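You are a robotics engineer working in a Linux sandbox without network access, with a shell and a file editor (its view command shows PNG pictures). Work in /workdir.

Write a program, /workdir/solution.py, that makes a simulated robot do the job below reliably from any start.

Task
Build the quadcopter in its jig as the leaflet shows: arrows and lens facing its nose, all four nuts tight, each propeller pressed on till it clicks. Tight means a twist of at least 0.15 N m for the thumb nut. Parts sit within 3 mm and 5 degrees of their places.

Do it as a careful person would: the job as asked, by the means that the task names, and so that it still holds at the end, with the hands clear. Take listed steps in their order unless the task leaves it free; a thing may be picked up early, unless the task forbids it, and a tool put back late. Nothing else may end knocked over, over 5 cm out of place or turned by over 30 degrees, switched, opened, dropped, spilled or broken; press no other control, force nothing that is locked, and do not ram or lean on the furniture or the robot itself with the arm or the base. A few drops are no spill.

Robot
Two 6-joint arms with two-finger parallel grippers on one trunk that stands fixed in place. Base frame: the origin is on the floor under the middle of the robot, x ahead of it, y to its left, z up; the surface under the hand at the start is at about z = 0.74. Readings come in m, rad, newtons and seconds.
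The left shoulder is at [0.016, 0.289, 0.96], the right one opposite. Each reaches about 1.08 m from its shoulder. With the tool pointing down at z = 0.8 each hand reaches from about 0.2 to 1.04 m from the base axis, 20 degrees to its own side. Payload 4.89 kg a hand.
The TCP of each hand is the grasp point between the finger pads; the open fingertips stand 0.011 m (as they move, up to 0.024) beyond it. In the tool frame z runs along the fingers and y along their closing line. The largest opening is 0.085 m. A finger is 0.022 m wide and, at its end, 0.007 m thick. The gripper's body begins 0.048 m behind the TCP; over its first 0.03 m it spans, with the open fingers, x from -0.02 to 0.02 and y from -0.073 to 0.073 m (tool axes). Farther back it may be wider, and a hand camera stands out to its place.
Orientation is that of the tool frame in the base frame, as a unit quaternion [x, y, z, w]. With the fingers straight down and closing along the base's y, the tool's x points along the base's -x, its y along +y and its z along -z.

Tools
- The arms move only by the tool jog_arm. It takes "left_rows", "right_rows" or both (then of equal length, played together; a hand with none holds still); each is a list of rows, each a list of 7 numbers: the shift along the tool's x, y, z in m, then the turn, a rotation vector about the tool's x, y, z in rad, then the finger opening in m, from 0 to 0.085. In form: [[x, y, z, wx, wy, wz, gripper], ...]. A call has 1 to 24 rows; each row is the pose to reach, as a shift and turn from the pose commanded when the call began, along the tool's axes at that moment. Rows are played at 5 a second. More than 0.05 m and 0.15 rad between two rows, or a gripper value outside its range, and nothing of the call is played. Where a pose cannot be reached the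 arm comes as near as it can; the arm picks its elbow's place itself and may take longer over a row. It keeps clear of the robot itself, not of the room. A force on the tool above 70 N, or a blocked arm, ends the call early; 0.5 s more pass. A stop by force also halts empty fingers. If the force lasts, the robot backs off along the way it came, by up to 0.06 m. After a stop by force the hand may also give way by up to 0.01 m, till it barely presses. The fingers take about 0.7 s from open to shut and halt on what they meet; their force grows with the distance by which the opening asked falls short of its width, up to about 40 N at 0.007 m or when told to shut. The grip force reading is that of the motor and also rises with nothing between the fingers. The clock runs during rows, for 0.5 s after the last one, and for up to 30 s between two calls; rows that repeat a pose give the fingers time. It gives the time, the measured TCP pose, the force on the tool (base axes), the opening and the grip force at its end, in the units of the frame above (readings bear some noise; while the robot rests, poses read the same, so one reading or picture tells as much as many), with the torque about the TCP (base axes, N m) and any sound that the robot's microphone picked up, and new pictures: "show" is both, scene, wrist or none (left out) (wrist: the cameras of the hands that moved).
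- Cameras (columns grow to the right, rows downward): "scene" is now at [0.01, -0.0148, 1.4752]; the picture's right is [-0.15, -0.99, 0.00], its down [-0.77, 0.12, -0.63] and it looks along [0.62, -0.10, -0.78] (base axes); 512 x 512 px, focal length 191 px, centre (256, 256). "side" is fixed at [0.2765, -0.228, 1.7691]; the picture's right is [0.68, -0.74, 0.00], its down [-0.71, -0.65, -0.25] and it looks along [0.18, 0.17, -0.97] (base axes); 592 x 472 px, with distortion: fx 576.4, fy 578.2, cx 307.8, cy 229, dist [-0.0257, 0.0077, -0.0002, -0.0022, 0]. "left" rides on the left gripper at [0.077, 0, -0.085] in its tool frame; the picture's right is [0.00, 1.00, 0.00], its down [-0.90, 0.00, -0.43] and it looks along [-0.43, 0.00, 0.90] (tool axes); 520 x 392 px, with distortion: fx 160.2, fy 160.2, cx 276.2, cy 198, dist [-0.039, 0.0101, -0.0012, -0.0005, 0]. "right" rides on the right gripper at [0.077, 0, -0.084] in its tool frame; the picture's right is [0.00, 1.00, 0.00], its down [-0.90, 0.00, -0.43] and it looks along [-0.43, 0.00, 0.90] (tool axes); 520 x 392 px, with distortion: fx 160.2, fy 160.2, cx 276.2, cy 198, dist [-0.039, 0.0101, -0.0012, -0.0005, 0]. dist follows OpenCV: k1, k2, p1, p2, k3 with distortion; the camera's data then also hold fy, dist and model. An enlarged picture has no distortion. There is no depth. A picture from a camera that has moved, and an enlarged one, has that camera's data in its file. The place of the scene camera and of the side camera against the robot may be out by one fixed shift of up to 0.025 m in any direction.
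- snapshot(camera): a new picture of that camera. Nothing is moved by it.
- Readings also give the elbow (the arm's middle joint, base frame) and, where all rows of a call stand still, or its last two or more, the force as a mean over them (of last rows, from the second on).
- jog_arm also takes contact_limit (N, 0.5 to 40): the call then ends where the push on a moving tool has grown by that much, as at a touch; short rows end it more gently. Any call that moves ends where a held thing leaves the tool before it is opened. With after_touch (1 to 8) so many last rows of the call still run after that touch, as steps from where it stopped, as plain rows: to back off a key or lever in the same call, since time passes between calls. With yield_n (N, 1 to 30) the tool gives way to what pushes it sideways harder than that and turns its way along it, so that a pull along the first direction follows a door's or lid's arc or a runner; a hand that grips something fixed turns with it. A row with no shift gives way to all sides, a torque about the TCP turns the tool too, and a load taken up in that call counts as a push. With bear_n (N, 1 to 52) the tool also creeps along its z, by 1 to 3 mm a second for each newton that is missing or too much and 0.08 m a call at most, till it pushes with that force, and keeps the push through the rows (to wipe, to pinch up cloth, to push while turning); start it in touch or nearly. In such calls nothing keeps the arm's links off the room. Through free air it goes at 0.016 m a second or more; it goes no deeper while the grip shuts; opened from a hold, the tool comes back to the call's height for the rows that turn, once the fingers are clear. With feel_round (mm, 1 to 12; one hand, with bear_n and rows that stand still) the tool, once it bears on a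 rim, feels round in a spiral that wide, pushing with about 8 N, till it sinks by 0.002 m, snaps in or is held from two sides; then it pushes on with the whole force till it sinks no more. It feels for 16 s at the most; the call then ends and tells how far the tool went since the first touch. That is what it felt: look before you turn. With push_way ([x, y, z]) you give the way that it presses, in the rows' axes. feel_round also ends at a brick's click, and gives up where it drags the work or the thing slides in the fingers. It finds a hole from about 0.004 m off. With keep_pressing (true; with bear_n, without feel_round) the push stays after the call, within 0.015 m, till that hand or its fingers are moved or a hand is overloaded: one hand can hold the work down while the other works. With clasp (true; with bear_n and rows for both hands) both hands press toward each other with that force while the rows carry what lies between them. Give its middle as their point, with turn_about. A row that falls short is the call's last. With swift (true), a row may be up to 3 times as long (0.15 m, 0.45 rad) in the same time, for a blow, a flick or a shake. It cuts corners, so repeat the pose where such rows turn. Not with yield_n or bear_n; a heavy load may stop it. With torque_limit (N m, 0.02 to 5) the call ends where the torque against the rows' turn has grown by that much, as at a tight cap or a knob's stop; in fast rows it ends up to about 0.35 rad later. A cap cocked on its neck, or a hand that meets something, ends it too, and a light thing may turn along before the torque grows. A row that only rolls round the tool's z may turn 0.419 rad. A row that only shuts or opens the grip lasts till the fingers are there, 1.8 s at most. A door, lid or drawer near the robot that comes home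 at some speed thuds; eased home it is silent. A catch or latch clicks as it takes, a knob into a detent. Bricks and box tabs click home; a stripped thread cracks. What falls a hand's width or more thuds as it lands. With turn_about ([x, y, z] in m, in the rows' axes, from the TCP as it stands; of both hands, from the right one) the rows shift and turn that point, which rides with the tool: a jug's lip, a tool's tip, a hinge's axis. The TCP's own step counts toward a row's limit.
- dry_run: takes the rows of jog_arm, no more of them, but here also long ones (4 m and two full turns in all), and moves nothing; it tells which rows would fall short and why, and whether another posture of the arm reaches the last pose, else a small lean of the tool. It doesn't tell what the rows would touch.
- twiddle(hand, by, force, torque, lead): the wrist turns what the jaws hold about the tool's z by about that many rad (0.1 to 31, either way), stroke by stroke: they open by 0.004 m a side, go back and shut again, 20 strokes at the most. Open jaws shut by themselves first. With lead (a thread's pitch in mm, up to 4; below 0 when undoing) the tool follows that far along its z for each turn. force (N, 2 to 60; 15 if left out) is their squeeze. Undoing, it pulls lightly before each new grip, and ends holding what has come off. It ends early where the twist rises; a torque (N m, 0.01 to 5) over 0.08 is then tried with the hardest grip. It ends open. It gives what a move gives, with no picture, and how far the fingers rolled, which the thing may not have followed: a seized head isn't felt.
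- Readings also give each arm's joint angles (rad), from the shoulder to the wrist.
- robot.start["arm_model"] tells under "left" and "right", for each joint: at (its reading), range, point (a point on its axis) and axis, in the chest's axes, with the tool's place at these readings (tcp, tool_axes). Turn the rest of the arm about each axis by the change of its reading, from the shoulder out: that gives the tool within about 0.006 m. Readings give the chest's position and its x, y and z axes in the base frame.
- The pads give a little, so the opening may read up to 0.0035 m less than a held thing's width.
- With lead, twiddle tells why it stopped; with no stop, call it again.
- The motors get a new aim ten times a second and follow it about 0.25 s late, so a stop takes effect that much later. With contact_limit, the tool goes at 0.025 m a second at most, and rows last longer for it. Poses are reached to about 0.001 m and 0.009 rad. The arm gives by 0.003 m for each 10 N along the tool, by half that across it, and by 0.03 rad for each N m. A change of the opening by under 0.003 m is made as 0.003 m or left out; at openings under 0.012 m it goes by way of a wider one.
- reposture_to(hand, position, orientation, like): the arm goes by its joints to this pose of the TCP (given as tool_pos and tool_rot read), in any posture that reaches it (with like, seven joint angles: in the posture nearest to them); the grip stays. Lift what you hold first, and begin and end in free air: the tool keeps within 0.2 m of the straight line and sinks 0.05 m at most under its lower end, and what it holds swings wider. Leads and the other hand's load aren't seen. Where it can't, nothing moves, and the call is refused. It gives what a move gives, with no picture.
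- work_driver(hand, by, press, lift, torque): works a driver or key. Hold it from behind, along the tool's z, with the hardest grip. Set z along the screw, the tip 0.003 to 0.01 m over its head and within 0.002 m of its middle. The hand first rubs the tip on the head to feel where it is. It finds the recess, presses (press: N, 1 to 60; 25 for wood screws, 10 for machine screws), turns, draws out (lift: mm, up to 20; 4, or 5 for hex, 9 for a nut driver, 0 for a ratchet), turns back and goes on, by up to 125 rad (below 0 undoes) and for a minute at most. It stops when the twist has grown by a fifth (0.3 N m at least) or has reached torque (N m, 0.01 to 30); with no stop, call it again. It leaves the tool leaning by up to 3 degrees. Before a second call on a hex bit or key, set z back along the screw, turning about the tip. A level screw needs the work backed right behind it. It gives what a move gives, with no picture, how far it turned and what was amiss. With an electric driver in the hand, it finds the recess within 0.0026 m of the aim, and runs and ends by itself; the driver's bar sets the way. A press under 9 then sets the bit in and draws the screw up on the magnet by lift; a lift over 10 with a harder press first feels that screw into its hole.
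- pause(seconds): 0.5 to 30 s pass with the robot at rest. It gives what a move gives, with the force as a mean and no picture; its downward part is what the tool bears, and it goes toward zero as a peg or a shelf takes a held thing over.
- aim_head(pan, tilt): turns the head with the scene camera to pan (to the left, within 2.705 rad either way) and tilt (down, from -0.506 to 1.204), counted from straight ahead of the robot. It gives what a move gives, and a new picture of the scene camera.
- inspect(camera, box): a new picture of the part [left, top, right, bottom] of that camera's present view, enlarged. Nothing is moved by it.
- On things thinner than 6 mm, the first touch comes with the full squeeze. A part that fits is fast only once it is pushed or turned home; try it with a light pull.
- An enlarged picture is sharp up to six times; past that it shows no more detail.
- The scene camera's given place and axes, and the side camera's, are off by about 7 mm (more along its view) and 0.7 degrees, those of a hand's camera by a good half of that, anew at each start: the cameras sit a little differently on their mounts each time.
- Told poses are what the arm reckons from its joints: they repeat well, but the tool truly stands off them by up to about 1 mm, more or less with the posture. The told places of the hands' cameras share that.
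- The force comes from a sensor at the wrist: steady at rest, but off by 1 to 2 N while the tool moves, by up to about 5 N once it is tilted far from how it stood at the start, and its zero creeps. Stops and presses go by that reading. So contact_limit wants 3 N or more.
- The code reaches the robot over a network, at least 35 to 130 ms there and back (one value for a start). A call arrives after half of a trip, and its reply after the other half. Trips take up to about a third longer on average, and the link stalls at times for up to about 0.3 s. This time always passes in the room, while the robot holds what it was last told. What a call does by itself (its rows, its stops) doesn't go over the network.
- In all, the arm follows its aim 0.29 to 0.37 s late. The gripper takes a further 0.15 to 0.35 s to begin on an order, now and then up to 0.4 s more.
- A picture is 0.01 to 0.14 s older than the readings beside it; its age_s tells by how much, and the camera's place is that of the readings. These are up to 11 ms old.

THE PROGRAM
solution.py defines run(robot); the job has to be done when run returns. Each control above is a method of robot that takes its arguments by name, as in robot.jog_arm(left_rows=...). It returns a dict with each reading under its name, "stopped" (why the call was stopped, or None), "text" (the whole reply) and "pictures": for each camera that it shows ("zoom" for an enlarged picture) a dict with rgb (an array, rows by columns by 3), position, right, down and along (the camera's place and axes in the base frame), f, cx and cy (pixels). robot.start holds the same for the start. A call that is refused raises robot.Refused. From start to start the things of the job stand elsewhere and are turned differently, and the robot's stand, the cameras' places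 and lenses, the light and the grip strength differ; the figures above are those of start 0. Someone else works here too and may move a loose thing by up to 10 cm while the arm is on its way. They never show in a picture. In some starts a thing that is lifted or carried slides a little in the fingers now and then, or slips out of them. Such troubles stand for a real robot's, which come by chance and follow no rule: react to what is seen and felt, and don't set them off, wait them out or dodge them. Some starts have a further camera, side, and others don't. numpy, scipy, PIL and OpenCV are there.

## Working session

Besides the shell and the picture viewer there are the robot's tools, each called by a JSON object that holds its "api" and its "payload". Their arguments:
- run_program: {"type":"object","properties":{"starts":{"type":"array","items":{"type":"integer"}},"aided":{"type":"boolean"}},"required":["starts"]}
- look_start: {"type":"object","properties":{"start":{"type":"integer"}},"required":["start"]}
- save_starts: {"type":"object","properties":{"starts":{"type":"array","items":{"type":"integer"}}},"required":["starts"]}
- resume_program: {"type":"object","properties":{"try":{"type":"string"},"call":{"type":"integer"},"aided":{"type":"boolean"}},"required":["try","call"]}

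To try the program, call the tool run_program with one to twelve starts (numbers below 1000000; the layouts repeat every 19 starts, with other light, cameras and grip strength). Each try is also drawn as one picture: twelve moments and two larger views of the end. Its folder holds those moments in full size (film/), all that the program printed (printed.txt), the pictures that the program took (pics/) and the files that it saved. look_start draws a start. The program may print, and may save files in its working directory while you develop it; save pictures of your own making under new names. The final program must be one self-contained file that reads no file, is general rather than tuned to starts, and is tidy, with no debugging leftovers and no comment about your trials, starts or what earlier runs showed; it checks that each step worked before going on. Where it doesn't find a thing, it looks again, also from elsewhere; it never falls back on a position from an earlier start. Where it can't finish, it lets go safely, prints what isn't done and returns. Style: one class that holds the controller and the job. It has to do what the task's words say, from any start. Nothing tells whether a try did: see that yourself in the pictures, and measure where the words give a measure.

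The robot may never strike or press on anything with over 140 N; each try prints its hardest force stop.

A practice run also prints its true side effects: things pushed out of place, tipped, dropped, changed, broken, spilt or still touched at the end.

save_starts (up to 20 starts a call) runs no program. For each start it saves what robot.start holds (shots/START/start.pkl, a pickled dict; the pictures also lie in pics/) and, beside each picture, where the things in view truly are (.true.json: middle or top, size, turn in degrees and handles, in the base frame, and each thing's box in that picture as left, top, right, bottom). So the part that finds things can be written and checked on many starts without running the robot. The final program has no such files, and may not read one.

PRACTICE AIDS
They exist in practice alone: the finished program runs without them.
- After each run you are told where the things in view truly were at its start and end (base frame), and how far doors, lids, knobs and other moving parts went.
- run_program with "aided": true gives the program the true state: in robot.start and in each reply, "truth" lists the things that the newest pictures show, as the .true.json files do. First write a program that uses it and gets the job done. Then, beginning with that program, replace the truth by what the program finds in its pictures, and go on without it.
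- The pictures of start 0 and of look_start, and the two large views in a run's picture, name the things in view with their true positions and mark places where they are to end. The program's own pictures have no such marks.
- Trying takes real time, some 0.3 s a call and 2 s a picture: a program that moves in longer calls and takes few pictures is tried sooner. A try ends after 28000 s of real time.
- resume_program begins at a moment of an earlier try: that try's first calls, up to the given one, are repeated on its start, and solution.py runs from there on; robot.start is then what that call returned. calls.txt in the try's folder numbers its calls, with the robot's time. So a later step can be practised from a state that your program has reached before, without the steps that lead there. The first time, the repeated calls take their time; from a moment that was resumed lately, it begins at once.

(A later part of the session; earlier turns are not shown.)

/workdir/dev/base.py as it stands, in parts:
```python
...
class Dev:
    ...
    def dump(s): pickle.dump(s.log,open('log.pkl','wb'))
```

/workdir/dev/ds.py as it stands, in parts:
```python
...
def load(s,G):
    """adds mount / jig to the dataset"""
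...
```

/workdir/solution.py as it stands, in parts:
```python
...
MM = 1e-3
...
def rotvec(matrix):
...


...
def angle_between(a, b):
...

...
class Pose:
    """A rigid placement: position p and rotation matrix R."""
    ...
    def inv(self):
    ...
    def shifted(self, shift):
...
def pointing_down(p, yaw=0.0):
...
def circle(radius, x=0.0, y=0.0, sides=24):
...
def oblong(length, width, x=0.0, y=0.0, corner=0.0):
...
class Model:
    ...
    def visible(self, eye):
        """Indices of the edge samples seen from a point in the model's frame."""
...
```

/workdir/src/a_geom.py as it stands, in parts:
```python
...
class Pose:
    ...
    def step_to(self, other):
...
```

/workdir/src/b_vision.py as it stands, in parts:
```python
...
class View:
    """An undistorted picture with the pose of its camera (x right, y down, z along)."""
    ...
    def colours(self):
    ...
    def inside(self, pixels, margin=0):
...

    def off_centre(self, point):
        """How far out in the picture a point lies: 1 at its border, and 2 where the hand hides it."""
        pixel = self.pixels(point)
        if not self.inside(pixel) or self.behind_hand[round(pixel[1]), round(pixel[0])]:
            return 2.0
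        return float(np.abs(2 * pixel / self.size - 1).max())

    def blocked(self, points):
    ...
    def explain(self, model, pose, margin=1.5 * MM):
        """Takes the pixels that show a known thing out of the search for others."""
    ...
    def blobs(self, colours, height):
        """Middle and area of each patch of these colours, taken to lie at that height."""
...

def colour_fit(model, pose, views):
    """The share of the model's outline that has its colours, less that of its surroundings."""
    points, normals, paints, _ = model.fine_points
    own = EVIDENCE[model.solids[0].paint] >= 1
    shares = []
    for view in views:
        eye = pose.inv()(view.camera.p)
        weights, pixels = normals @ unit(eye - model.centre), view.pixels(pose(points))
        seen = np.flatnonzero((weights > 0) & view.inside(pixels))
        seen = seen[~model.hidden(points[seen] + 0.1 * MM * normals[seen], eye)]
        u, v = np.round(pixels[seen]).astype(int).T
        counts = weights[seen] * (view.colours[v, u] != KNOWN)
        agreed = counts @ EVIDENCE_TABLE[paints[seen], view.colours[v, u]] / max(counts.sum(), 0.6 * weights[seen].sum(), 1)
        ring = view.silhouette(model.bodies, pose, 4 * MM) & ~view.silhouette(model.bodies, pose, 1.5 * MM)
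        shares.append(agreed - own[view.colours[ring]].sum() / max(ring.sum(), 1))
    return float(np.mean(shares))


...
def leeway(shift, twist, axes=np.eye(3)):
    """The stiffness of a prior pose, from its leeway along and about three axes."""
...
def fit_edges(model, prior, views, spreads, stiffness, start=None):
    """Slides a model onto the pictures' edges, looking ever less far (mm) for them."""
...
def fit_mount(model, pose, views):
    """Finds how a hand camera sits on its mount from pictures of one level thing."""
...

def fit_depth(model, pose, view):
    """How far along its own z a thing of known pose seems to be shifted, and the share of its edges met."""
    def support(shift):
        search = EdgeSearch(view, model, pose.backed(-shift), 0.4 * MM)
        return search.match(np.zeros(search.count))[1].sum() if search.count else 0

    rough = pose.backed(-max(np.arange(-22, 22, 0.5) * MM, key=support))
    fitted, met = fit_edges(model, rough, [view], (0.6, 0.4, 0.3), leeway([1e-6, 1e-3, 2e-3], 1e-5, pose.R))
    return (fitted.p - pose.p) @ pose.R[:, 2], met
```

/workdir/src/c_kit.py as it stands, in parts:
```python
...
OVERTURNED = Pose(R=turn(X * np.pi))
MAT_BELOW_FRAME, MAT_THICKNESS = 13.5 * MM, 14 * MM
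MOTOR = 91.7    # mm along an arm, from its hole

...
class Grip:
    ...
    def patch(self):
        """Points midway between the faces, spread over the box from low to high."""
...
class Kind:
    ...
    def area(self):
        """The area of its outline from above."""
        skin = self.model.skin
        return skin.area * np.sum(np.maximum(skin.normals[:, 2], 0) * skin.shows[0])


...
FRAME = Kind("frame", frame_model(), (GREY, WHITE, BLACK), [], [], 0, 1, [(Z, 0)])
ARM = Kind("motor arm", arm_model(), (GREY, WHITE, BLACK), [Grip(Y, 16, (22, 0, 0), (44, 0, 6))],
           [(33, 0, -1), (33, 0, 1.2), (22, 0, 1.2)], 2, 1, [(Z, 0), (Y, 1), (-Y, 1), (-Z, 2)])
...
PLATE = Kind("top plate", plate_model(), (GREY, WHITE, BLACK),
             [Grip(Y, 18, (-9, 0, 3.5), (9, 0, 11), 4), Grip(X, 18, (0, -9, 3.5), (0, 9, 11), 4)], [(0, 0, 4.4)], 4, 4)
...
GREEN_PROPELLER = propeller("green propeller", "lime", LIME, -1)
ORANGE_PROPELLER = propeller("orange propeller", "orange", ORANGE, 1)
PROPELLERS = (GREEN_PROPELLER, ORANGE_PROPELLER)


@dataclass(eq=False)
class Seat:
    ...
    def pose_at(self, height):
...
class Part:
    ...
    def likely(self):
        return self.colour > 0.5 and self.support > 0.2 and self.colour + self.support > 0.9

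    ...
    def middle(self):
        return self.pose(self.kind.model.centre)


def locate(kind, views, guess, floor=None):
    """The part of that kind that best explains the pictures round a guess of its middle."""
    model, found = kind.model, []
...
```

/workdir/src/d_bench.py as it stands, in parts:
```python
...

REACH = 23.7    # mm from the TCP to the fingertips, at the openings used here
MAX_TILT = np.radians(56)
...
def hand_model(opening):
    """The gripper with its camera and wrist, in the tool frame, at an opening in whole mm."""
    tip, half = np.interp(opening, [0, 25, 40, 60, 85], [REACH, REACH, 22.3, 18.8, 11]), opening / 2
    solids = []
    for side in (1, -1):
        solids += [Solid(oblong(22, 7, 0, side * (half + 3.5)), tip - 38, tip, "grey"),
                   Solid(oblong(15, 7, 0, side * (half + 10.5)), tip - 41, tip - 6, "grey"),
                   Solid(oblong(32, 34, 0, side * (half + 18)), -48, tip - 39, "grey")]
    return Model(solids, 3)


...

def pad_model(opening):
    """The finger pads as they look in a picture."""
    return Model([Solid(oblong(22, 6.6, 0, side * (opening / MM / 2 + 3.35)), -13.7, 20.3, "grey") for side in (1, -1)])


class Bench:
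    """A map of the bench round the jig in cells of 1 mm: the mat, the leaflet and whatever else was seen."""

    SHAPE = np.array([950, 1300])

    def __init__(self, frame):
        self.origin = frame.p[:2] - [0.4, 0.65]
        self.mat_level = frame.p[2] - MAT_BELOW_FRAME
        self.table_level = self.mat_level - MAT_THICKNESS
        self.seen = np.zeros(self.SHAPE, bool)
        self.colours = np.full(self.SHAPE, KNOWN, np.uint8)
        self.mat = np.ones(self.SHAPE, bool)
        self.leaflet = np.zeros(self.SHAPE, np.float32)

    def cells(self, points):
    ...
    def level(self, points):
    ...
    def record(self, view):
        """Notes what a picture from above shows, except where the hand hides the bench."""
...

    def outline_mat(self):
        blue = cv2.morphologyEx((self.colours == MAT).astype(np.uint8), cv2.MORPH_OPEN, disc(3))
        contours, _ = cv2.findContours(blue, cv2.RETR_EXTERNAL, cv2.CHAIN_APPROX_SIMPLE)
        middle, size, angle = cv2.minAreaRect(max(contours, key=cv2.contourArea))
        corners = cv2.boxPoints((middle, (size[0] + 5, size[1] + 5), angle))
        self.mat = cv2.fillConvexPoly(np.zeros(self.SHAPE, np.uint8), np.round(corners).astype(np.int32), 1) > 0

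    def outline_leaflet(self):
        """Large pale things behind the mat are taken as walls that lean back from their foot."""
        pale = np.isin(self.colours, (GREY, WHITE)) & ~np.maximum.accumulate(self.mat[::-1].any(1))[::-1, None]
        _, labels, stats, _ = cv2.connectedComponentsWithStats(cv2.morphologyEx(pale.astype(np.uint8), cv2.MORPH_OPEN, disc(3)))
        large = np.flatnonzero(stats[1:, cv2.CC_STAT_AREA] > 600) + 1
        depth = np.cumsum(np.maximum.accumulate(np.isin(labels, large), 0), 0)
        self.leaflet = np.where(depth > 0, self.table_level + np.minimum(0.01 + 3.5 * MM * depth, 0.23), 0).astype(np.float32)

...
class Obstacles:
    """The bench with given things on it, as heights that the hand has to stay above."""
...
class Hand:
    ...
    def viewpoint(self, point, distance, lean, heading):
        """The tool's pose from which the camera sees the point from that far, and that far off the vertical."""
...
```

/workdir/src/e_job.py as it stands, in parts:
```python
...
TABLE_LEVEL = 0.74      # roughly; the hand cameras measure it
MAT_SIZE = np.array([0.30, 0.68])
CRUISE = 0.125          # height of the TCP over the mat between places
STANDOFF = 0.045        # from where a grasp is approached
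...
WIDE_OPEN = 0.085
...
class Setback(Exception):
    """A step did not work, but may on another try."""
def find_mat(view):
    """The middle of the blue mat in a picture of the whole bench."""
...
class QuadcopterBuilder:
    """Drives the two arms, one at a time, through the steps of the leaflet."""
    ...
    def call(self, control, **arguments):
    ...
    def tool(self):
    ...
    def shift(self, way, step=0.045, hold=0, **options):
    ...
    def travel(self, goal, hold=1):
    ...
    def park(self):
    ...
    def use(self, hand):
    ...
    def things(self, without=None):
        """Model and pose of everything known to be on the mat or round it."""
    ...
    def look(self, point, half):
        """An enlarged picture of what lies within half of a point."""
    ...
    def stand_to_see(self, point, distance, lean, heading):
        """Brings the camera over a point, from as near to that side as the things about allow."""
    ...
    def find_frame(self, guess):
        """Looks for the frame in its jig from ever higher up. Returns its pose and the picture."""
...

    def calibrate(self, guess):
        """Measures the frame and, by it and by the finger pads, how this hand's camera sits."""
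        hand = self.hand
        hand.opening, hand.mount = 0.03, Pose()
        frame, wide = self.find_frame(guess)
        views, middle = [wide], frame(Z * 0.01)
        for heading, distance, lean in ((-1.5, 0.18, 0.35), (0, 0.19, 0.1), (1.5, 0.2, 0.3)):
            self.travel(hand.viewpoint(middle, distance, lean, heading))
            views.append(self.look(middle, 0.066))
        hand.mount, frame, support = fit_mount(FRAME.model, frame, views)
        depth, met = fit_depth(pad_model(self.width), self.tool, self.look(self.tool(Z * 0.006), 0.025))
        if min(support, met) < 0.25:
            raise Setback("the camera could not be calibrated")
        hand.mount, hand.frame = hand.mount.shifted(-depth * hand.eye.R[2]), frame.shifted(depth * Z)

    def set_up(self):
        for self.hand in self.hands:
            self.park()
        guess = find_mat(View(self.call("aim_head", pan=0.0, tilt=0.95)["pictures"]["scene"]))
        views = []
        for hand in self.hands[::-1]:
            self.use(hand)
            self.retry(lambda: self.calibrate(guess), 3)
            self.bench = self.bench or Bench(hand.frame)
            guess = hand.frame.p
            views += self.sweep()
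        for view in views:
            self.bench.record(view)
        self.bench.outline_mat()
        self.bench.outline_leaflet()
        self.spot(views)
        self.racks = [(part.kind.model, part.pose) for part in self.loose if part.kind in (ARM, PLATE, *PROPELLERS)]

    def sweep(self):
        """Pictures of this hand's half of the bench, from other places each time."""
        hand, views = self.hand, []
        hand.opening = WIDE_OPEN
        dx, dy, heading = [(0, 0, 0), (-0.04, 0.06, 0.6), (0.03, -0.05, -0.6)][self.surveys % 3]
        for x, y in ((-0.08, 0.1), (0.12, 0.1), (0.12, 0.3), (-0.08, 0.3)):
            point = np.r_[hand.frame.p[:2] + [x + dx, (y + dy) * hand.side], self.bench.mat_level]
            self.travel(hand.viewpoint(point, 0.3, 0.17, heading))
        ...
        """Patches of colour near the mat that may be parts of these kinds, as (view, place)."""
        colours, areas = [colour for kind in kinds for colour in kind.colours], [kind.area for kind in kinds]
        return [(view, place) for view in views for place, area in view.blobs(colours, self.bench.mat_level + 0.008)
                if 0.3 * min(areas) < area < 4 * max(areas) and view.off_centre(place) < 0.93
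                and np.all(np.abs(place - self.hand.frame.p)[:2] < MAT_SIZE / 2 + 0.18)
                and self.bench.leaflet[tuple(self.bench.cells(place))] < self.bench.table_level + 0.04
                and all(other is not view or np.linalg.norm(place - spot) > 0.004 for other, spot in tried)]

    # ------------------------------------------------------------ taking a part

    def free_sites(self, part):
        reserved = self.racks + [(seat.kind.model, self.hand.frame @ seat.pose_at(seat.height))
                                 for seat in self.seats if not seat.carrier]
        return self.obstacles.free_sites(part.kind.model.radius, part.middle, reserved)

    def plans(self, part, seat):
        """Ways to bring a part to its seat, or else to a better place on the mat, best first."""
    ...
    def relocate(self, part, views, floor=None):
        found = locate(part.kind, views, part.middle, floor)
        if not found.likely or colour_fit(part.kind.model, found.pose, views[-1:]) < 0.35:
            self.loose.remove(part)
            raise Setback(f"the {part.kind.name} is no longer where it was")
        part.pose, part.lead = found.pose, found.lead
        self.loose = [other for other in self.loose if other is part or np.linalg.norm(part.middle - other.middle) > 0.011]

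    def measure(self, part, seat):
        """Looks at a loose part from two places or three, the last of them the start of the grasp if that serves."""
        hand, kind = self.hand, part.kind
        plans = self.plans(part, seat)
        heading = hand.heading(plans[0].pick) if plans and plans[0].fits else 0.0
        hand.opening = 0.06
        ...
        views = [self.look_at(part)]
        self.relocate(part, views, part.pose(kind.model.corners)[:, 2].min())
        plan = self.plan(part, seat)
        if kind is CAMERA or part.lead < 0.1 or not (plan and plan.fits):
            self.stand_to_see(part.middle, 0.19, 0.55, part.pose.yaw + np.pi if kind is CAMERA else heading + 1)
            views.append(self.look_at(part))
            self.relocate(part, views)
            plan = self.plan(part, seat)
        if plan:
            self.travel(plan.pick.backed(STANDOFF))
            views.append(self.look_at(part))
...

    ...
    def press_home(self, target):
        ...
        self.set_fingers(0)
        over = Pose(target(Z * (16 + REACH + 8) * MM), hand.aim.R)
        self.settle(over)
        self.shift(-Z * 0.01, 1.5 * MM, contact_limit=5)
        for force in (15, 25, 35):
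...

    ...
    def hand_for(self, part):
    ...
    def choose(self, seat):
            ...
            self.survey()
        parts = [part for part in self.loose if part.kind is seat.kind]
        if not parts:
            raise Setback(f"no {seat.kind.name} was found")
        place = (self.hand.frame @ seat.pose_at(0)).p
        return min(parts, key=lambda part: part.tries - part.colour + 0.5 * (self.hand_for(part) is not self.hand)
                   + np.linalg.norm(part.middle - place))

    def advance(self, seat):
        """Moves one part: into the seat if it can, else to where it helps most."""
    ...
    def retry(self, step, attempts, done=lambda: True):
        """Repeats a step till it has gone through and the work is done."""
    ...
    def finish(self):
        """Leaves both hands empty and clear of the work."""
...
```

```bash
cd /workdir && python - <<'E'
def sub(p,old,new,cnt=1):
    s=open(p).read();assert s.count(old)>=1,(p,old);open(p,'w').write(s.replace(old,new) if cnt==0 else s.replace(old,new,cnt))
def cut(p,a,b,new=''):
    s=open(p).read();i=s.index(a);j=s.index(b,i) if b else len(s);open(p,'w').write(s[:i]+new+s[j:])
B,C,D,J='src/b_vision.py','src/c_kit.py','src/d_bench.py','src/e_job.py'
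cut(B,'\n\ndef fit_depth',None)
cut(D,'def pad_model','class Bench')
cut(D,'    def outline_mat','    def outline_leaflet')
sub(D,'''        self.mat = np.ones(self.SHAPE, bool)
''','''        outline = self.cells(frame(np.c_[oblong(*MAT_SIZE), np.zeros(4)]))[:, ::-1].copy()
        self.mat = cv2.fillConvexPoly(np.zeros(self.SHAPE, np.uint8), outline, 1) > 0
''')
sub(D,'np.minimum(0.01 + 3.5 * MM * depth, 0.23)','np.minimum(0.01 + 2 * MM * depth, 0.27)')
sub(C,'MAT_BELOW_FRAME, MAT_THICKNESS = 13.5 * MM, 14 * MM\n','MAT_SIZE, MAT_THICKNESS, MAT_BELOW_FRAME = np.array([0.306, 0.696]), 14 * MM, 13.5 * MM\n')
sub(J,'MAT_SIZE = np.array([0.30, 0.68])\n','')
sub(B,'''def colour_fit(model, pose, views):
    """The share of the model's outline that has its colours, less that of its surroundings."""''','''def colour_fit(model, pose, views, cap=np.inf):
    """The share of the model's outline that has its colours, less that of its surroundings.

    Telling marks count several times over, but no more than cap.
    """''')
sub(B,'''        agreed = counts @ EVIDENCE_TABLE[paints[seen], view.colours[v, u]] / max(counts.sum(), 0.6 * weights[seen].sum(), 1)
''','''        votes = np.minimum(EVIDENCE_TABLE[paints[seen], view.colours[v, u]], cap)
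        agreed = counts @ votes / max(counts.sum(), 0.6 * weights[seen].sum(), 1)
''')
sub(C,'''        """The area of its outline from above."""
        skin = self.model.skin
        return skin.area * np.sum(np.maximum(skin.normals[:, 2], 0) * skin.shows[0])''','''        """The area of its outline, as seen from somewhere above."""
        skin = self.model.skin
        return skin.area * np.mean(np.sum(np.maximum(skin.directions @ skin.normals.T, 0) * skin.shows, 1)[:12])''')
sub(C,'PROPELLERS = (GREEN_PROPELLER, ORANGE_PROPELLER)\n','PROPELLERS = (GREEN_PROPELLER, ORANGE_PROPELLER)\nRACKED, RACK_HEIGHT = (ARM, PLATE, *PROPELLERS), 8.5 * MM\n')
sub(C,'return self.colour > 0.5 and self.support > 0.2 and self.colour + self.support > 0.9','return self.colour > 0.42 and self.support > 0.15 and self.colour + self.support > 0.8')
cut(J,'    def calibrate(self','    # ------------------------------------------------------------ taking','''    def calibrate(self, guess):
        """Measures the frame and how this hand's camera sits: by four pictures, and a touch for the height."""
        hand = self.hand
        hand.opening, hand.mount = 0.06, Pose()
        frame, wide = self.find_frame(guess)
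        views, middle = [wide], frame(Z * 0.01)
        for heading, distance, lean in ((-1.5, 0.18, 0.35), (1.5, 0.2, 0.3), (0, 0.19, 0.1)):
            self.travel(hand.viewpoint(middle, distance, lean, heading))
            views.append(self.look(middle, 0.066))
        mount, frame, support = fit_mount(FRAME.model, frame, views)
        if support < 0.25:
            raise Setback("the camera could not be calibrated")
        hand.opening = 0.0
        self.travel(pointing_down(frame(Z * 0.09), frame.yaw), hold=2)
        for depth, step in ((0.09, 0.005), (0.008, MM)):
            if not self.shift(-Z * depth, step, contact_limit=4):
                raise Setback("the frame was not felt")
            error = self.tool.p[2] - SHUT_REACH * MM - frame.p[2]
            self.shift(Z * 0.003, hold=1)
        self.shift(Z * 0.06, 0.02)
        if abs(error) > 0.02:
            raise Setback("something lies on the frame")
        hand.mount, hand.frame = mount.shifted(-error * hand.eye.R[2]), frame.shifted(error * Z)

    def set_up(self):
        for self.hand in self.hands:
            self.park()
        guess = find_mat(View(self.call("aim_head", pan=0.0, tilt=0.95)["pictures"]["scene"]))
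        for hand in self.hands:
            self.use(hand)
            self.retry(lambda: self.calibrate(guess), 3)
            self.bench = self.bench or Bench(hand.frame)
            guess = hand.frame.p
            self.sweep()
        self.racks = [(part.kind.model, part.pose) for part in self.loose if part.kind in RACKED]

    def sweep(self):
        """Searches this hand's half of the bench, from other places each time."""
        hand = self.hand
        hand.opening = WIDE_OPEN
        dx, dy, heading = [(0, 0, 0), (-0.04, 0.06, 0.6), (0.03, -0.05, -0.6)][self.surveys % 3]
        for x, y in ((-0.08, 0.1), (0.12, 0.1), (0.12, 0.3), (-0.08, 0.3)):
            point = np.r_[hand.frame.p[:2] + [x + dx, (y + dy) * hand.side], self.bench.mat_level]
            self.travel(hand.viewpoint(point, 0.3, 0.17, heading))
            view = self.look(point, 0.16)
            if not self.surveys:
                self.bench.record(view)
                self.bench.outline_leaflet()
            self.spot(view)

    def survey(self):
        self.surveys += 1
        for hand in sorted(self.hands, key=lambda hand: hand is not self.hand):
            self.use(hand)
            self.sweep()

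    def look_round(self, point):
        point = np.r_[point[:2], self.bench.mat_level]
        self.hand.opening = WIDE_OPEN
        self.stand_to_see(point, 0.28, 0.1, 0)
        self.spot(self.look(point, 0.15))

    def spot(self, view):
        """Brings the loose parts up to date by a picture just taken from above, and maps all else as obstacles."""
        self.loose = [part for part in self.loose if not view.shows(part.middle, part.kind.model.radius / 2)
                      or colour_fit(part.kind.model, part.pose, [view]) > 0.1]
        for model, pose in self.things():
            view.explain(model, pose)
        wanted = list(dict.fromkeys(seat.kind for seat in self.seats if not seat.pose))
        for colour in dict.fromkeys(kind.colours[0] for kind in wanted):
            family, tried = [kind for kind in wanted if kind.colours[0] == colour], []
            while patch := next(self.patches(view, family, tried), None):
                tried.append(patch[0])
                if part := self.identify(*patch):
                    self.loose.append(part)
                    view.explain(part.kind.model, part.pose)
        self.bench.record(view)

    def patches(self, view, family, tried):
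        """Patches of colour near the mat that may be parts: their places, and the kinds that fit their size."""
        bench = self.bench
        for place, area in view.blobs([colour for kind in family for colour in kind.colours], bench.mat_level + 0.008):
            kinds = [kind for kind in family if 0.3 < area / kind.area < 3]
            if (kinds and view.shows(place, 0.012) and np.all(np.abs(place - self.hand.frame.p)[:2] < MAT_SIZE / 2 + 0.18)
                    and bench.leaflet[tuple(bench.cells(place))] < bench.table_level + 0.04
                    and all(np.linalg.norm(place - other) > 0.004 for other in tried)):
                yield place, kinds

    def identify(self, place, kinds):
        """The new part that a closer picture shows at that place, if any."""
        view = self.look(place, max(0.04, *(kind.model.radius + 0.01 for kind in kinds)))
        for model, pose in self.things():
            view.explain(model, pose)
        floor = float(self.bench.level(place))
        part = max((locate(kind, [view], place, floor + RACK_HEIGHT * (kind in RACKED)) for kind in kinds),
                   key=lambda part: part.support + colour_fit(part.kind.model, part.pose, [view], cap=1))
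        return part if part.likely and not any(part.overlaps(other) for other in self.loose) else None

''')
sub(B,'''    def off_centre(self, point):
        """How far out in the picture a point lies: 1 at its border, and 2 where the hand hides it."""
        pixel = self.pixels(point)
        if not self.inside(pixel) or self.behind_hand[round(pixel[1]), round(pixel[0])]:
            return 2.0
        return float(np.abs(2 * pixel / self.size - 1).max())
''','''    def shows(self, point, radius):
        """Whether a disc round a point lies in the picture and clear of the hand."""
        pixels = self.pixels(point + np.c_[circle(radius, sides=8), np.zeros(8)])
        u, v = np.round(pixels).astype(int).T
        return bool(self.inside(pixels).all() and not self.behind_hand[v, u].any())
''')
sub(C,'''        return self.pose(self.kind.model.centre)
''','''        return self.pose(self.kind.model.centre)

    def overlaps(self, other):
        return np.linalg.norm(self.middle - other.middle) < max(0.011, 0.35 * self.kind.model.radius * (self.kind is other.kind))
''')
sub(J,'''        part.pose, part.lead = found.pose, found.lead
        self.loose = [other for other in self.loose if other is part or np.linalg.norm(part.middle - other.middle) > 0.011]''','''        part.pose, part.lead = found.pose, found.lead
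        self.loose = [other for other in self.loose if other is part or not part.overlaps(other)]''')
sub(J,'''        self.relocate(part, views, part.pose(kind.model.corners)[:, 2].min())
''','''        self.relocate(part, views, part.pose(kind.model.corners)[:, 2].min())
        self.spot(self.look(part.middle, 0.09))
''')
sub(J,'''            self.relocate(part, views)
        self.spot(views[:1])
''','''            self.relocate(part, views)
''')
sub(J,'''        parts = [part for part in self.loose if part.kind is seat.kind]
        if not parts:
            raise Setback(f"no {seat.kind.name} was found")
        place = (self.hand.frame @ seat.pose_at(0)).p
        return min(parts, key=lambda part: part.tries - part.colour + 0.5 * (self.hand_for(part) is not self.hand)
                   + np.linalg.norm(part.middle - place))''','''        parts = sorted((part for part in self.loose if part.kind is seat.kind), key=lambda part: -part.colour - part.support)
        if not parts:
            raise Setback(f"no {seat.kind.name} was found")
        needed = sum(other.kind is seat.kind and not other.pose for other in self.seats)
        place = (self.hand.frame @ seat.pose_at(0)).p
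        return min(parts[:needed], key=lambda part: part.tries + 0.5 * (self.hand_for(part) is not self.hand)
                   + np.linalg.norm(part.middle - place))''')
sub(D,'REACH = 23.7    # mm from the TCP to the fingertips, at the openings used here','REACH, SHUT_REACH = 23.7, 23.2  # mm from the TCP to the fingertips: at the openings used for gripping, and shut')
sub(D,'[REACH, REACH, 22.3, 18.8, 11]','[SHUT_REACH, REACH, 22.3, 18.8, 11]')
sub(J,'(16 + REACH + 8)','(16 + SHUT_REACH + 10)')
sub(J,'self.shift(-Z * 0.01, 1.5 * MM, contact_limit=5)','self.shift(-Z * 0.011, 1.5 * MM, contact_limit=5)')
E
cat > dev/trace.py <<'E'


# ================================================================ development trace
import time as _time, pickle as _pickle, traceback as _tb
np.set_printoptions(linewidth=200, precision=1, suppress=True)
class _T:
    log = None; B = None; n = 0; views = []; depth = 0
def _say(*a):
    t = _T.B.readings['time_s'] if _T.B else 0
    print('%6.1f c%-4d %s' % (t, _T.n, ' ' * _T.depth + ' '.join(str(x) for x in a)), file=_T.log, flush=True)
def _pp(pose):
    f = _T.B.hand.frame or Pose(); q = f.inv() @ pose
    return '[%.1f %.1f %.1f] tilt %.1f yaw %.1f' % (*(q.p * 1e3), np.degrees(angle_between(q.R[:, 2], Z)), np.degrees(q.yaw))
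def _pt(p): return '%s %s c%.2f s%.2f l%.2f' % (p.kind.name, _pp(p.pose), p.colour, p.support, p.lead) if p else 'None'
def _pl(p):
    if not p: return 'None'
    g = p.grasp
    return 'cost %.1f %s w%.0f open %.0f tilt %.0f head %.2f tip %s -> %s tilt %.0f head %.2f' % (p.cost, 'fit' if p.fits else 'MAT', p.grip.width, p.opening * 1e3,
        np.degrees(angle_between(p.pick.R[:, 2], -Z)), _T.B.hand.heading(p.pick), g(Z * REACH * MM) * 1e3, _pp(p.target), np.degrees(angle_between((p.target @ g).R[:, 2], -Z)), _T.B.hand.heading(p.target @ g))
def _shot(view, items, tag):
    im = (255 * (view.rgb / 255.) ** .8).astype(np.uint8).copy()
    for model, pose in items:
        for p in np.clip(view.pixels(pose(model.points[model.visible(pose.inv()(view.camera.p))])), -999, 999):
            cv2.circle(im, (int(round(p[0] * 16)), int(round(p[1] * 16))), 12, (255, 0, 255), -1, cv2.LINE_AA, 4)
    cv2.imwrite('s%04d_%s.jpg' % (view.n, tag.replace(' ', '_')), im[::-1, ::-1, ::-1], [1, 85])
def _wrap(name, after=None, before=None):
    f = getattr(QuadcopterBuilder, name)
    def g(s, *a, **k):
        if before: before(s, *a, **k)
        try: r = f(s, *a, **k)
        except Setback as e:
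            if not getattr(e, 'said', 0): _say('!! SETBACK in', name, ':', e); e.said = 1
            raise
        if after: after(s, r, *a, **k)
        return r
    setattr(QuadcopterBuilder, name, g)
def _state(s):
    h = s.hand.name; r = s.readings
    return 'F%s w%.1f g%.0f' % (np.array(r[h + '_force']), s.width * 1e3, r[h + '_gripper_force'])
def _call(s, r, control, **k):
    _T.n += 1
    extra = [l for l in r['text'].split('\n') if l and not l.startswith(('left_', 'right_', 'time', 'chest', 'head', 'truth', 'every row'))]
    extra = [l.replace('the force on the tool changed by as much as was asked; the commanded pose now lies on the row\'s line, as far along as the tool got', 'touch') for l in extra]
    opts = {a: b for a, b in k.items() if not a.endswith('rows') and a != 'hand'}
    if control != 'inspect' and (extra or 'bear_n' in k):
        f = s.hand.frame or Pose()
        _say('   #', control, opts, '|'.join(extra)[:330], 'tip z %.1f' % ((s.tool.p[2] - f.p[2]) * 1e3 - REACH), _state(s))
def _look(s, v, *a):
    v.n = _T.n; _T.last = v
    _T.views.append(dict(n=_T.n, hand=s.hand.name, tool=(s.tool.p, s.tool.R), width=s.width, mount=(s.hand.mount.p, s.hand.mount.R), cast=s.hand.cast,
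                         frame=s.hand.frame and (s.hand.frame.p, s.hand.frame.R)))
def _reloc(s, r, part, views, floor=None):
    _say('  reloc', len(views), _pt(_T.found)); _shot(views[-1], [(part.kind.model, part.pose)], 'loc ' + part.kind.name)
def _load(s, v):
    L = s.hand.load; d = _T.held.step_to(L.held)
    fr, sup = fit_edges(FRAME.model, s.hand.frame, [v], (1, .6, .4), leeway([MM, MM, .02 * MM], [.0003, .0003, .003]))
    _say('  inhand d', d[:3] * 1e3, np.degrees(d[3:]), 'frame d', (fr.p - s.hand.frame.p) * 1e3, 'sup %.2f' % sup)
    _shot(v, [(L.part.kind.model, s.tool @ L.held)], 'held ' + L.part.kind.name)
def _exam(s, p, seat, target):
    _say('  examine', _pt(p), 'd', (p.pose.p - (s.hand.frame @ seat.pose_at(seat.height)).p) * 1e3); _shot(_T.last, [(p.kind.model, p.pose)], 'seat ' + p.kind.name)
_locate = locate
def locate(*a, **k):
    _T.found = _locate(*a, **k); return _T.found
def _ident(s, p, place, kinds):
    _say('  identify', (place - s.hand.frame.p) * 1e3, _pt(p) if p else 'no: ' + _pt(_T.found))
    _shot(_T.last, [((p or _T.found).kind.model, (p or _T.found).pose)], 'id' if p else 'idno')
def _map(s, *a):
    pal = np.array([(90,140,170),(200,170,120),(128,128,128),(255,0,0),(255,128,0),(255,255,0),(128,255,0),(0,120,40),(0,0,255),(255,255,255),(0,0,0),(255,0,255)], np.uint8)
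    im = pal[s.bench.colours]; im[~s.bench.seen] = 0; im[Obstacles(s.bench, s.things()).maps[..., 0] > s.bench.mat_level + .003] //= 2
    cv2.imwrite('map%04d.png' % _T.n, im[100:850, 100:1200][::-1, ::-1, ::-1])
    _say('parts:', ' '.join(f"{k.name.split()[-1][:3]}:{sum(p.kind is k for p in s.loose)}" for k in dict.fromkeys(x.kind for x in s.seats)))
_wrap('call', _call); _wrap('look', _look)
_wrap('calibrate', lambda s, r, g: _say('calibrated', s.hand.name, 'mount', s.hand.mount.p * 1e3, 'frame', s.hand.frame.p * 1e3, np.degrees(rotvec(s.hand.frame.R))))
_wrap('set_up', _map); _wrap('survey', _map, lambda s: _say('SURVEY')); _wrap('identify', _ident)
_wrap('advance', None, lambda s, seat: _say('==', seat.name))
_wrap('choose', lambda s, p, seat: _say('  chose', s.hand_for(p).name, _pt(p)))
_wrap('plan', lambda s, p, *a: _say('  plan', _pl(p)))
def _relocfail(s, part, views, floor=None): _T.rv = views
_wrap('relocate', _reloc, _relocfail)
_wrap('take', lambda s, r, *a: _say('  taken', _state(s)))
_wrap('measure_load', _load, lambda s: setattr(_T, 'held', s.hand.load.held))
_wrap('settle', lambda s, r, goal: _say('  settle miss', s.tool.step_to(goal)[:3] * 1e3))
_wrap('lower', lambda s, h, seat, f: _say('  lowered to %.1f (rest %.1f)' % (h, seat.rest), _state(s)))
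_wrap('measure_shaft', lambda s, t, seat, old, v: _say('  shaft d', (t.p - old.p) * 1e3))
_wrap('examine', _exam); _wrap('set_down', lambda s, r, t: _say('  set down', _pt(s.loose[-1])))
def _rec(s):
    _say('RECOVER; last located', _pt(_T.found)); _shot(_T.last, [(_T.found.kind.model, _T.found.pose)], 'fail')
_wrap('recover', None, _rec)
for _n in ('play', 'fit', 'insert'): _wrap(_n)
def run(robot):
    _T.log = open('log.txt', 'w'); t0 = _time.time()
    _T.B = B = QuadcopterBuilder(robot)
    if 'TWEAK' in globals(): TWEAK(B)
    try: B.build()
    except BaseException:
        _say(_tb.format_exc()); print(_tb.format_exc()[-600:])
    finally:
        _say('END real %.0f s' % (_time.time() - t0)); _pickle.dump(_T.views, open('views.pkl', 'wb')); _T.log.close()
E
cat > build.sh <<'E'
#!/bin/bash
# ./build.sh [final | tweak-file]
cd /workdir
python - "$@" <<'P'
import sys,glob
s='\n\n\n'.join(open(f).read().strip('\n') for f in sorted(glob.glob('src/*.py')))+'\n'
if sys.argv[1:]!=['final']:
    s+=open('dev/trace.py').read()+''.join(open(f).read() for f in sys.argv[1:])
open('solution.py','w').write(s);compile(s,'solution.py','exec');print(len(s.split('\n')),'lines')
P
E
chmod +x build.sh
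cat > dev/tw_short.py <<'E'
def TWEAK(B):
    """only some seats are filled"""
    keep=[0,4,6,16]
    todo=[B.seats[k] for k in keep]
    def build():
        try:
            B.set_up()
            for seat in todo: B.retry(lambda: B.advance(seat), 3, lambda: seat.pose)
        except Setback as e: print('Stopped',e)
        B.finish()
    B.build=build
E
./build.sh dev/tw_short.py; python -m pyflakes solution.py 2>/dev/null | head; python -c "
import time;t=time.time();import solution as S;print(time.time()-t)
for k in (S.FRAME,S.ARM,S.ESC,S.CAMERA,S.SLEEVE,S.PLATE,S.NUT,S.GREEN_PROPELLER): print(k.name,round(k.area*1e6),round(k.model.radius*1e3))"
```

```text
1851 lines
0.7689146995544434
frame 10680 144
motor arm 2303 60
speed controller 1533 28
camera 750 22
sleeve 260 14
top plate 4605 49
thumb nut 339 12
green propeller 1574 76
```

{"api": "run_program", "payload": {"starts": [0,22]}}

```text
start 0: the program ran to its end; ended at 362 s after 236 calls; force stops 0; side effects: none; picture: runs/010_start0/film.png
truly, at the start (base frame, m): motor arm middle [0.402, 0.131, 0.778], turned -90.0 degrees; spacer sleeve middle [0.494, -0.04, 0.766], turned 149.0 degrees; motor arm middle [0.454, 0.131, 0.778], turned -90.0 degrees; spacer sleeve middle [0.694, 0.16, 0.752], turned -63.0 degrees; motor arm middle [0.506, 0.131, 0.778], turned -90.0 degrees; spacer sleeve middle [0.685, 0.001, 0.752], turned -56.0 degrees; motor arm middle [0.558, 0.131, 0.778], turned -90.0 degrees; spacer sleeve middle [0.683, 0.072, 0.752], turned 150.0 degrees; speed controller middle [0.407, -0.262, 0.761], turned -73.0 degrees; flight controller middle [0.634, -0.19, 0.762], turned 38.0 degrees; flight camera middle [0.688, -0.388, 0.753], turned 52.0 degrees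; top plate middle [0.605, -0.4, 0.767], turned -90.0 degrees; thumb nut middle [0.336, -0.241, 0.747], turned -122.0 degrees; push-on propeller middle [0.392, -0.376, 0.77], turned -90.0 degrees; thumb nut middle [0.471, 0.039, 0.761], turned -77.0 degrees; push-on propeller middle [0.432, -0.376, 0.77], turned -90.0 degrees
truly, at the end (base frame, m): motor arm middle [0.402, 0.131, 0.778], turned -90.0 degrees; spacer sleeve middle [0.494, -0.04, 0.766], turned 148.0 degrees; motor arm middle [0.454, 0.131, 0.778], turned -90.0 degrees; spacer sleeve middle [0.694, 0.16, 0.752], turned -63.0 degrees; motor arm middle [0.506, 0.131, 0.778], turned -90.0 degrees; spacer sleeve middle [0.685, 0.001, 0.752], turned -56.0 degrees; motor arm middle [0.572, -0.058, 0.784], turned 45.0 degrees; spacer sleeve middle [0.683, 0.072, 0.752], turned 150.0 degrees; speed controller middle [0.51, -0.12, 0.774], turned -90.0 degrees; flight controller middle [0.606, -0.291, 0.762], turned 23.0 degrees; flight camera middle [0.57, -0.121, 0.78], turned -90.0 degrees; top plate middle [0.605, -0.4, 0.767], turned -90.0 degrees; thumb nut middle [0.336, -0.241, 0.747], turned -122.0 degrees; push-on propeller middle [0.392, -0.376, 0.77], turned -90.0 degrees; thumb nut middle [0.471, 0.039, 0.761], turned -77.0 degrees; push-on propeller middle [0.432, -0.376, 0.77], turned -90.0 degrees
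Setback: the orange propeller cannot be moved aside
Setback: the green propeller cannot be moved aside
Setback: the green propeller cannot be moved aside
Stopped the green propeller cannot be moved aside

start 22: the program ran to its end; ended at 168 s after 121 calls; force stops 0; side effects: none; picture: runs/010_start22/film.png
truly, at the start (base frame, m): motor arm middle [0.402, 0.181, 0.778], turned -90.0 degrees; spacer sleeve middle [0.563, 0.287, 0.752], turned -28.0 degrees; motor arm middle [0.454, 0.181, 0.778], turned -90.0 degrees; spacer sleeve middle [0.683, 0.201, 0.746], turned -97.0 degrees; motor arm middle [0.506, 0.181, 0.778], turned -90.0 degrees; spacer sleeve middle [0.6, -0.109, 0.766], turned -83.0 degrees; motor arm middle [0.558, 0.181, 0.778], turned -90.0 degrees; spacer sleeve middle [0.674, -0.173, 0.752], turned 62.0 degrees; speed controller middle [0.582, -0.27, 0.761], turned -92.0 degrees; flight controller middle [0.697, -0.356, 0.748], turned -119.0 degrees; flight camera middle [0.604, 0.059, 0.767], turned -153.0 degrees; top plate middle [0.605, -0.35, 0.767], turned -90.0 degrees; thumb nut middle [0.437, -0.181, 0.761], turned 73.0 degrees; push-on propeller middle [0.392, -0.326, 0.77], turned -90.0 degrees; thumb nut middle [0.372, -0.176, 0.761], turned -38.0 degrees; push-on propeller middle [0.432, -0.326, 0.77], turned -90.0 degrees
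truly, at the end (base frame, m): motor arm middle [0.402, 0.181, 0.778], turned -90.0 degrees; spacer sleeve middle [0.563, 0.287, 0.752], turned -28.0 degrees; motor arm middle [0.454, 0.181, 0.778], turned -90.0 degrees; spacer sleeve middle [0.683, 0.201, 0.746], turned -97.0 degrees; motor arm middle [0.506, 0.181, 0.778], turned -90.0 degrees; spacer sleeve middle [0.6, -0.109, 0.766], turned -83.0 degrees; motor arm middle [0.558, 0.181, 0.778], turned -90.0 degrees; spacer sleeve middle [0.674, -0.173, 0.752], turned 62.0 degrees; speed controller middle [0.582, -0.27, 0.761], turned -92.0 degrees; flight controller middle [0.697, -0.356, 0.748], turned -119.0 degrees; flight camera middle [0.545, 0.064, 0.767], turned 158.0 degrees; top plate middle [0.605, -0.35, 0.767], turned -90.0 degrees; thumb nut middle [0.501, -0.212, 0.761], turned 101.0 degrees; push-on propeller middle [0.392, -0.326, 0.77], turned -90.0 degrees; thumb nut middle [0.372, -0.176, 0.761], turned -38.0 degrees; push-on propeller middle [0.432, -0.326, 0.77], turned -90.0 degrees
Setback: the thumb nut was not gripped squarely
Setback: the motor arm is no longer where it was
Stopped the motor arm is no longer where it was
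```

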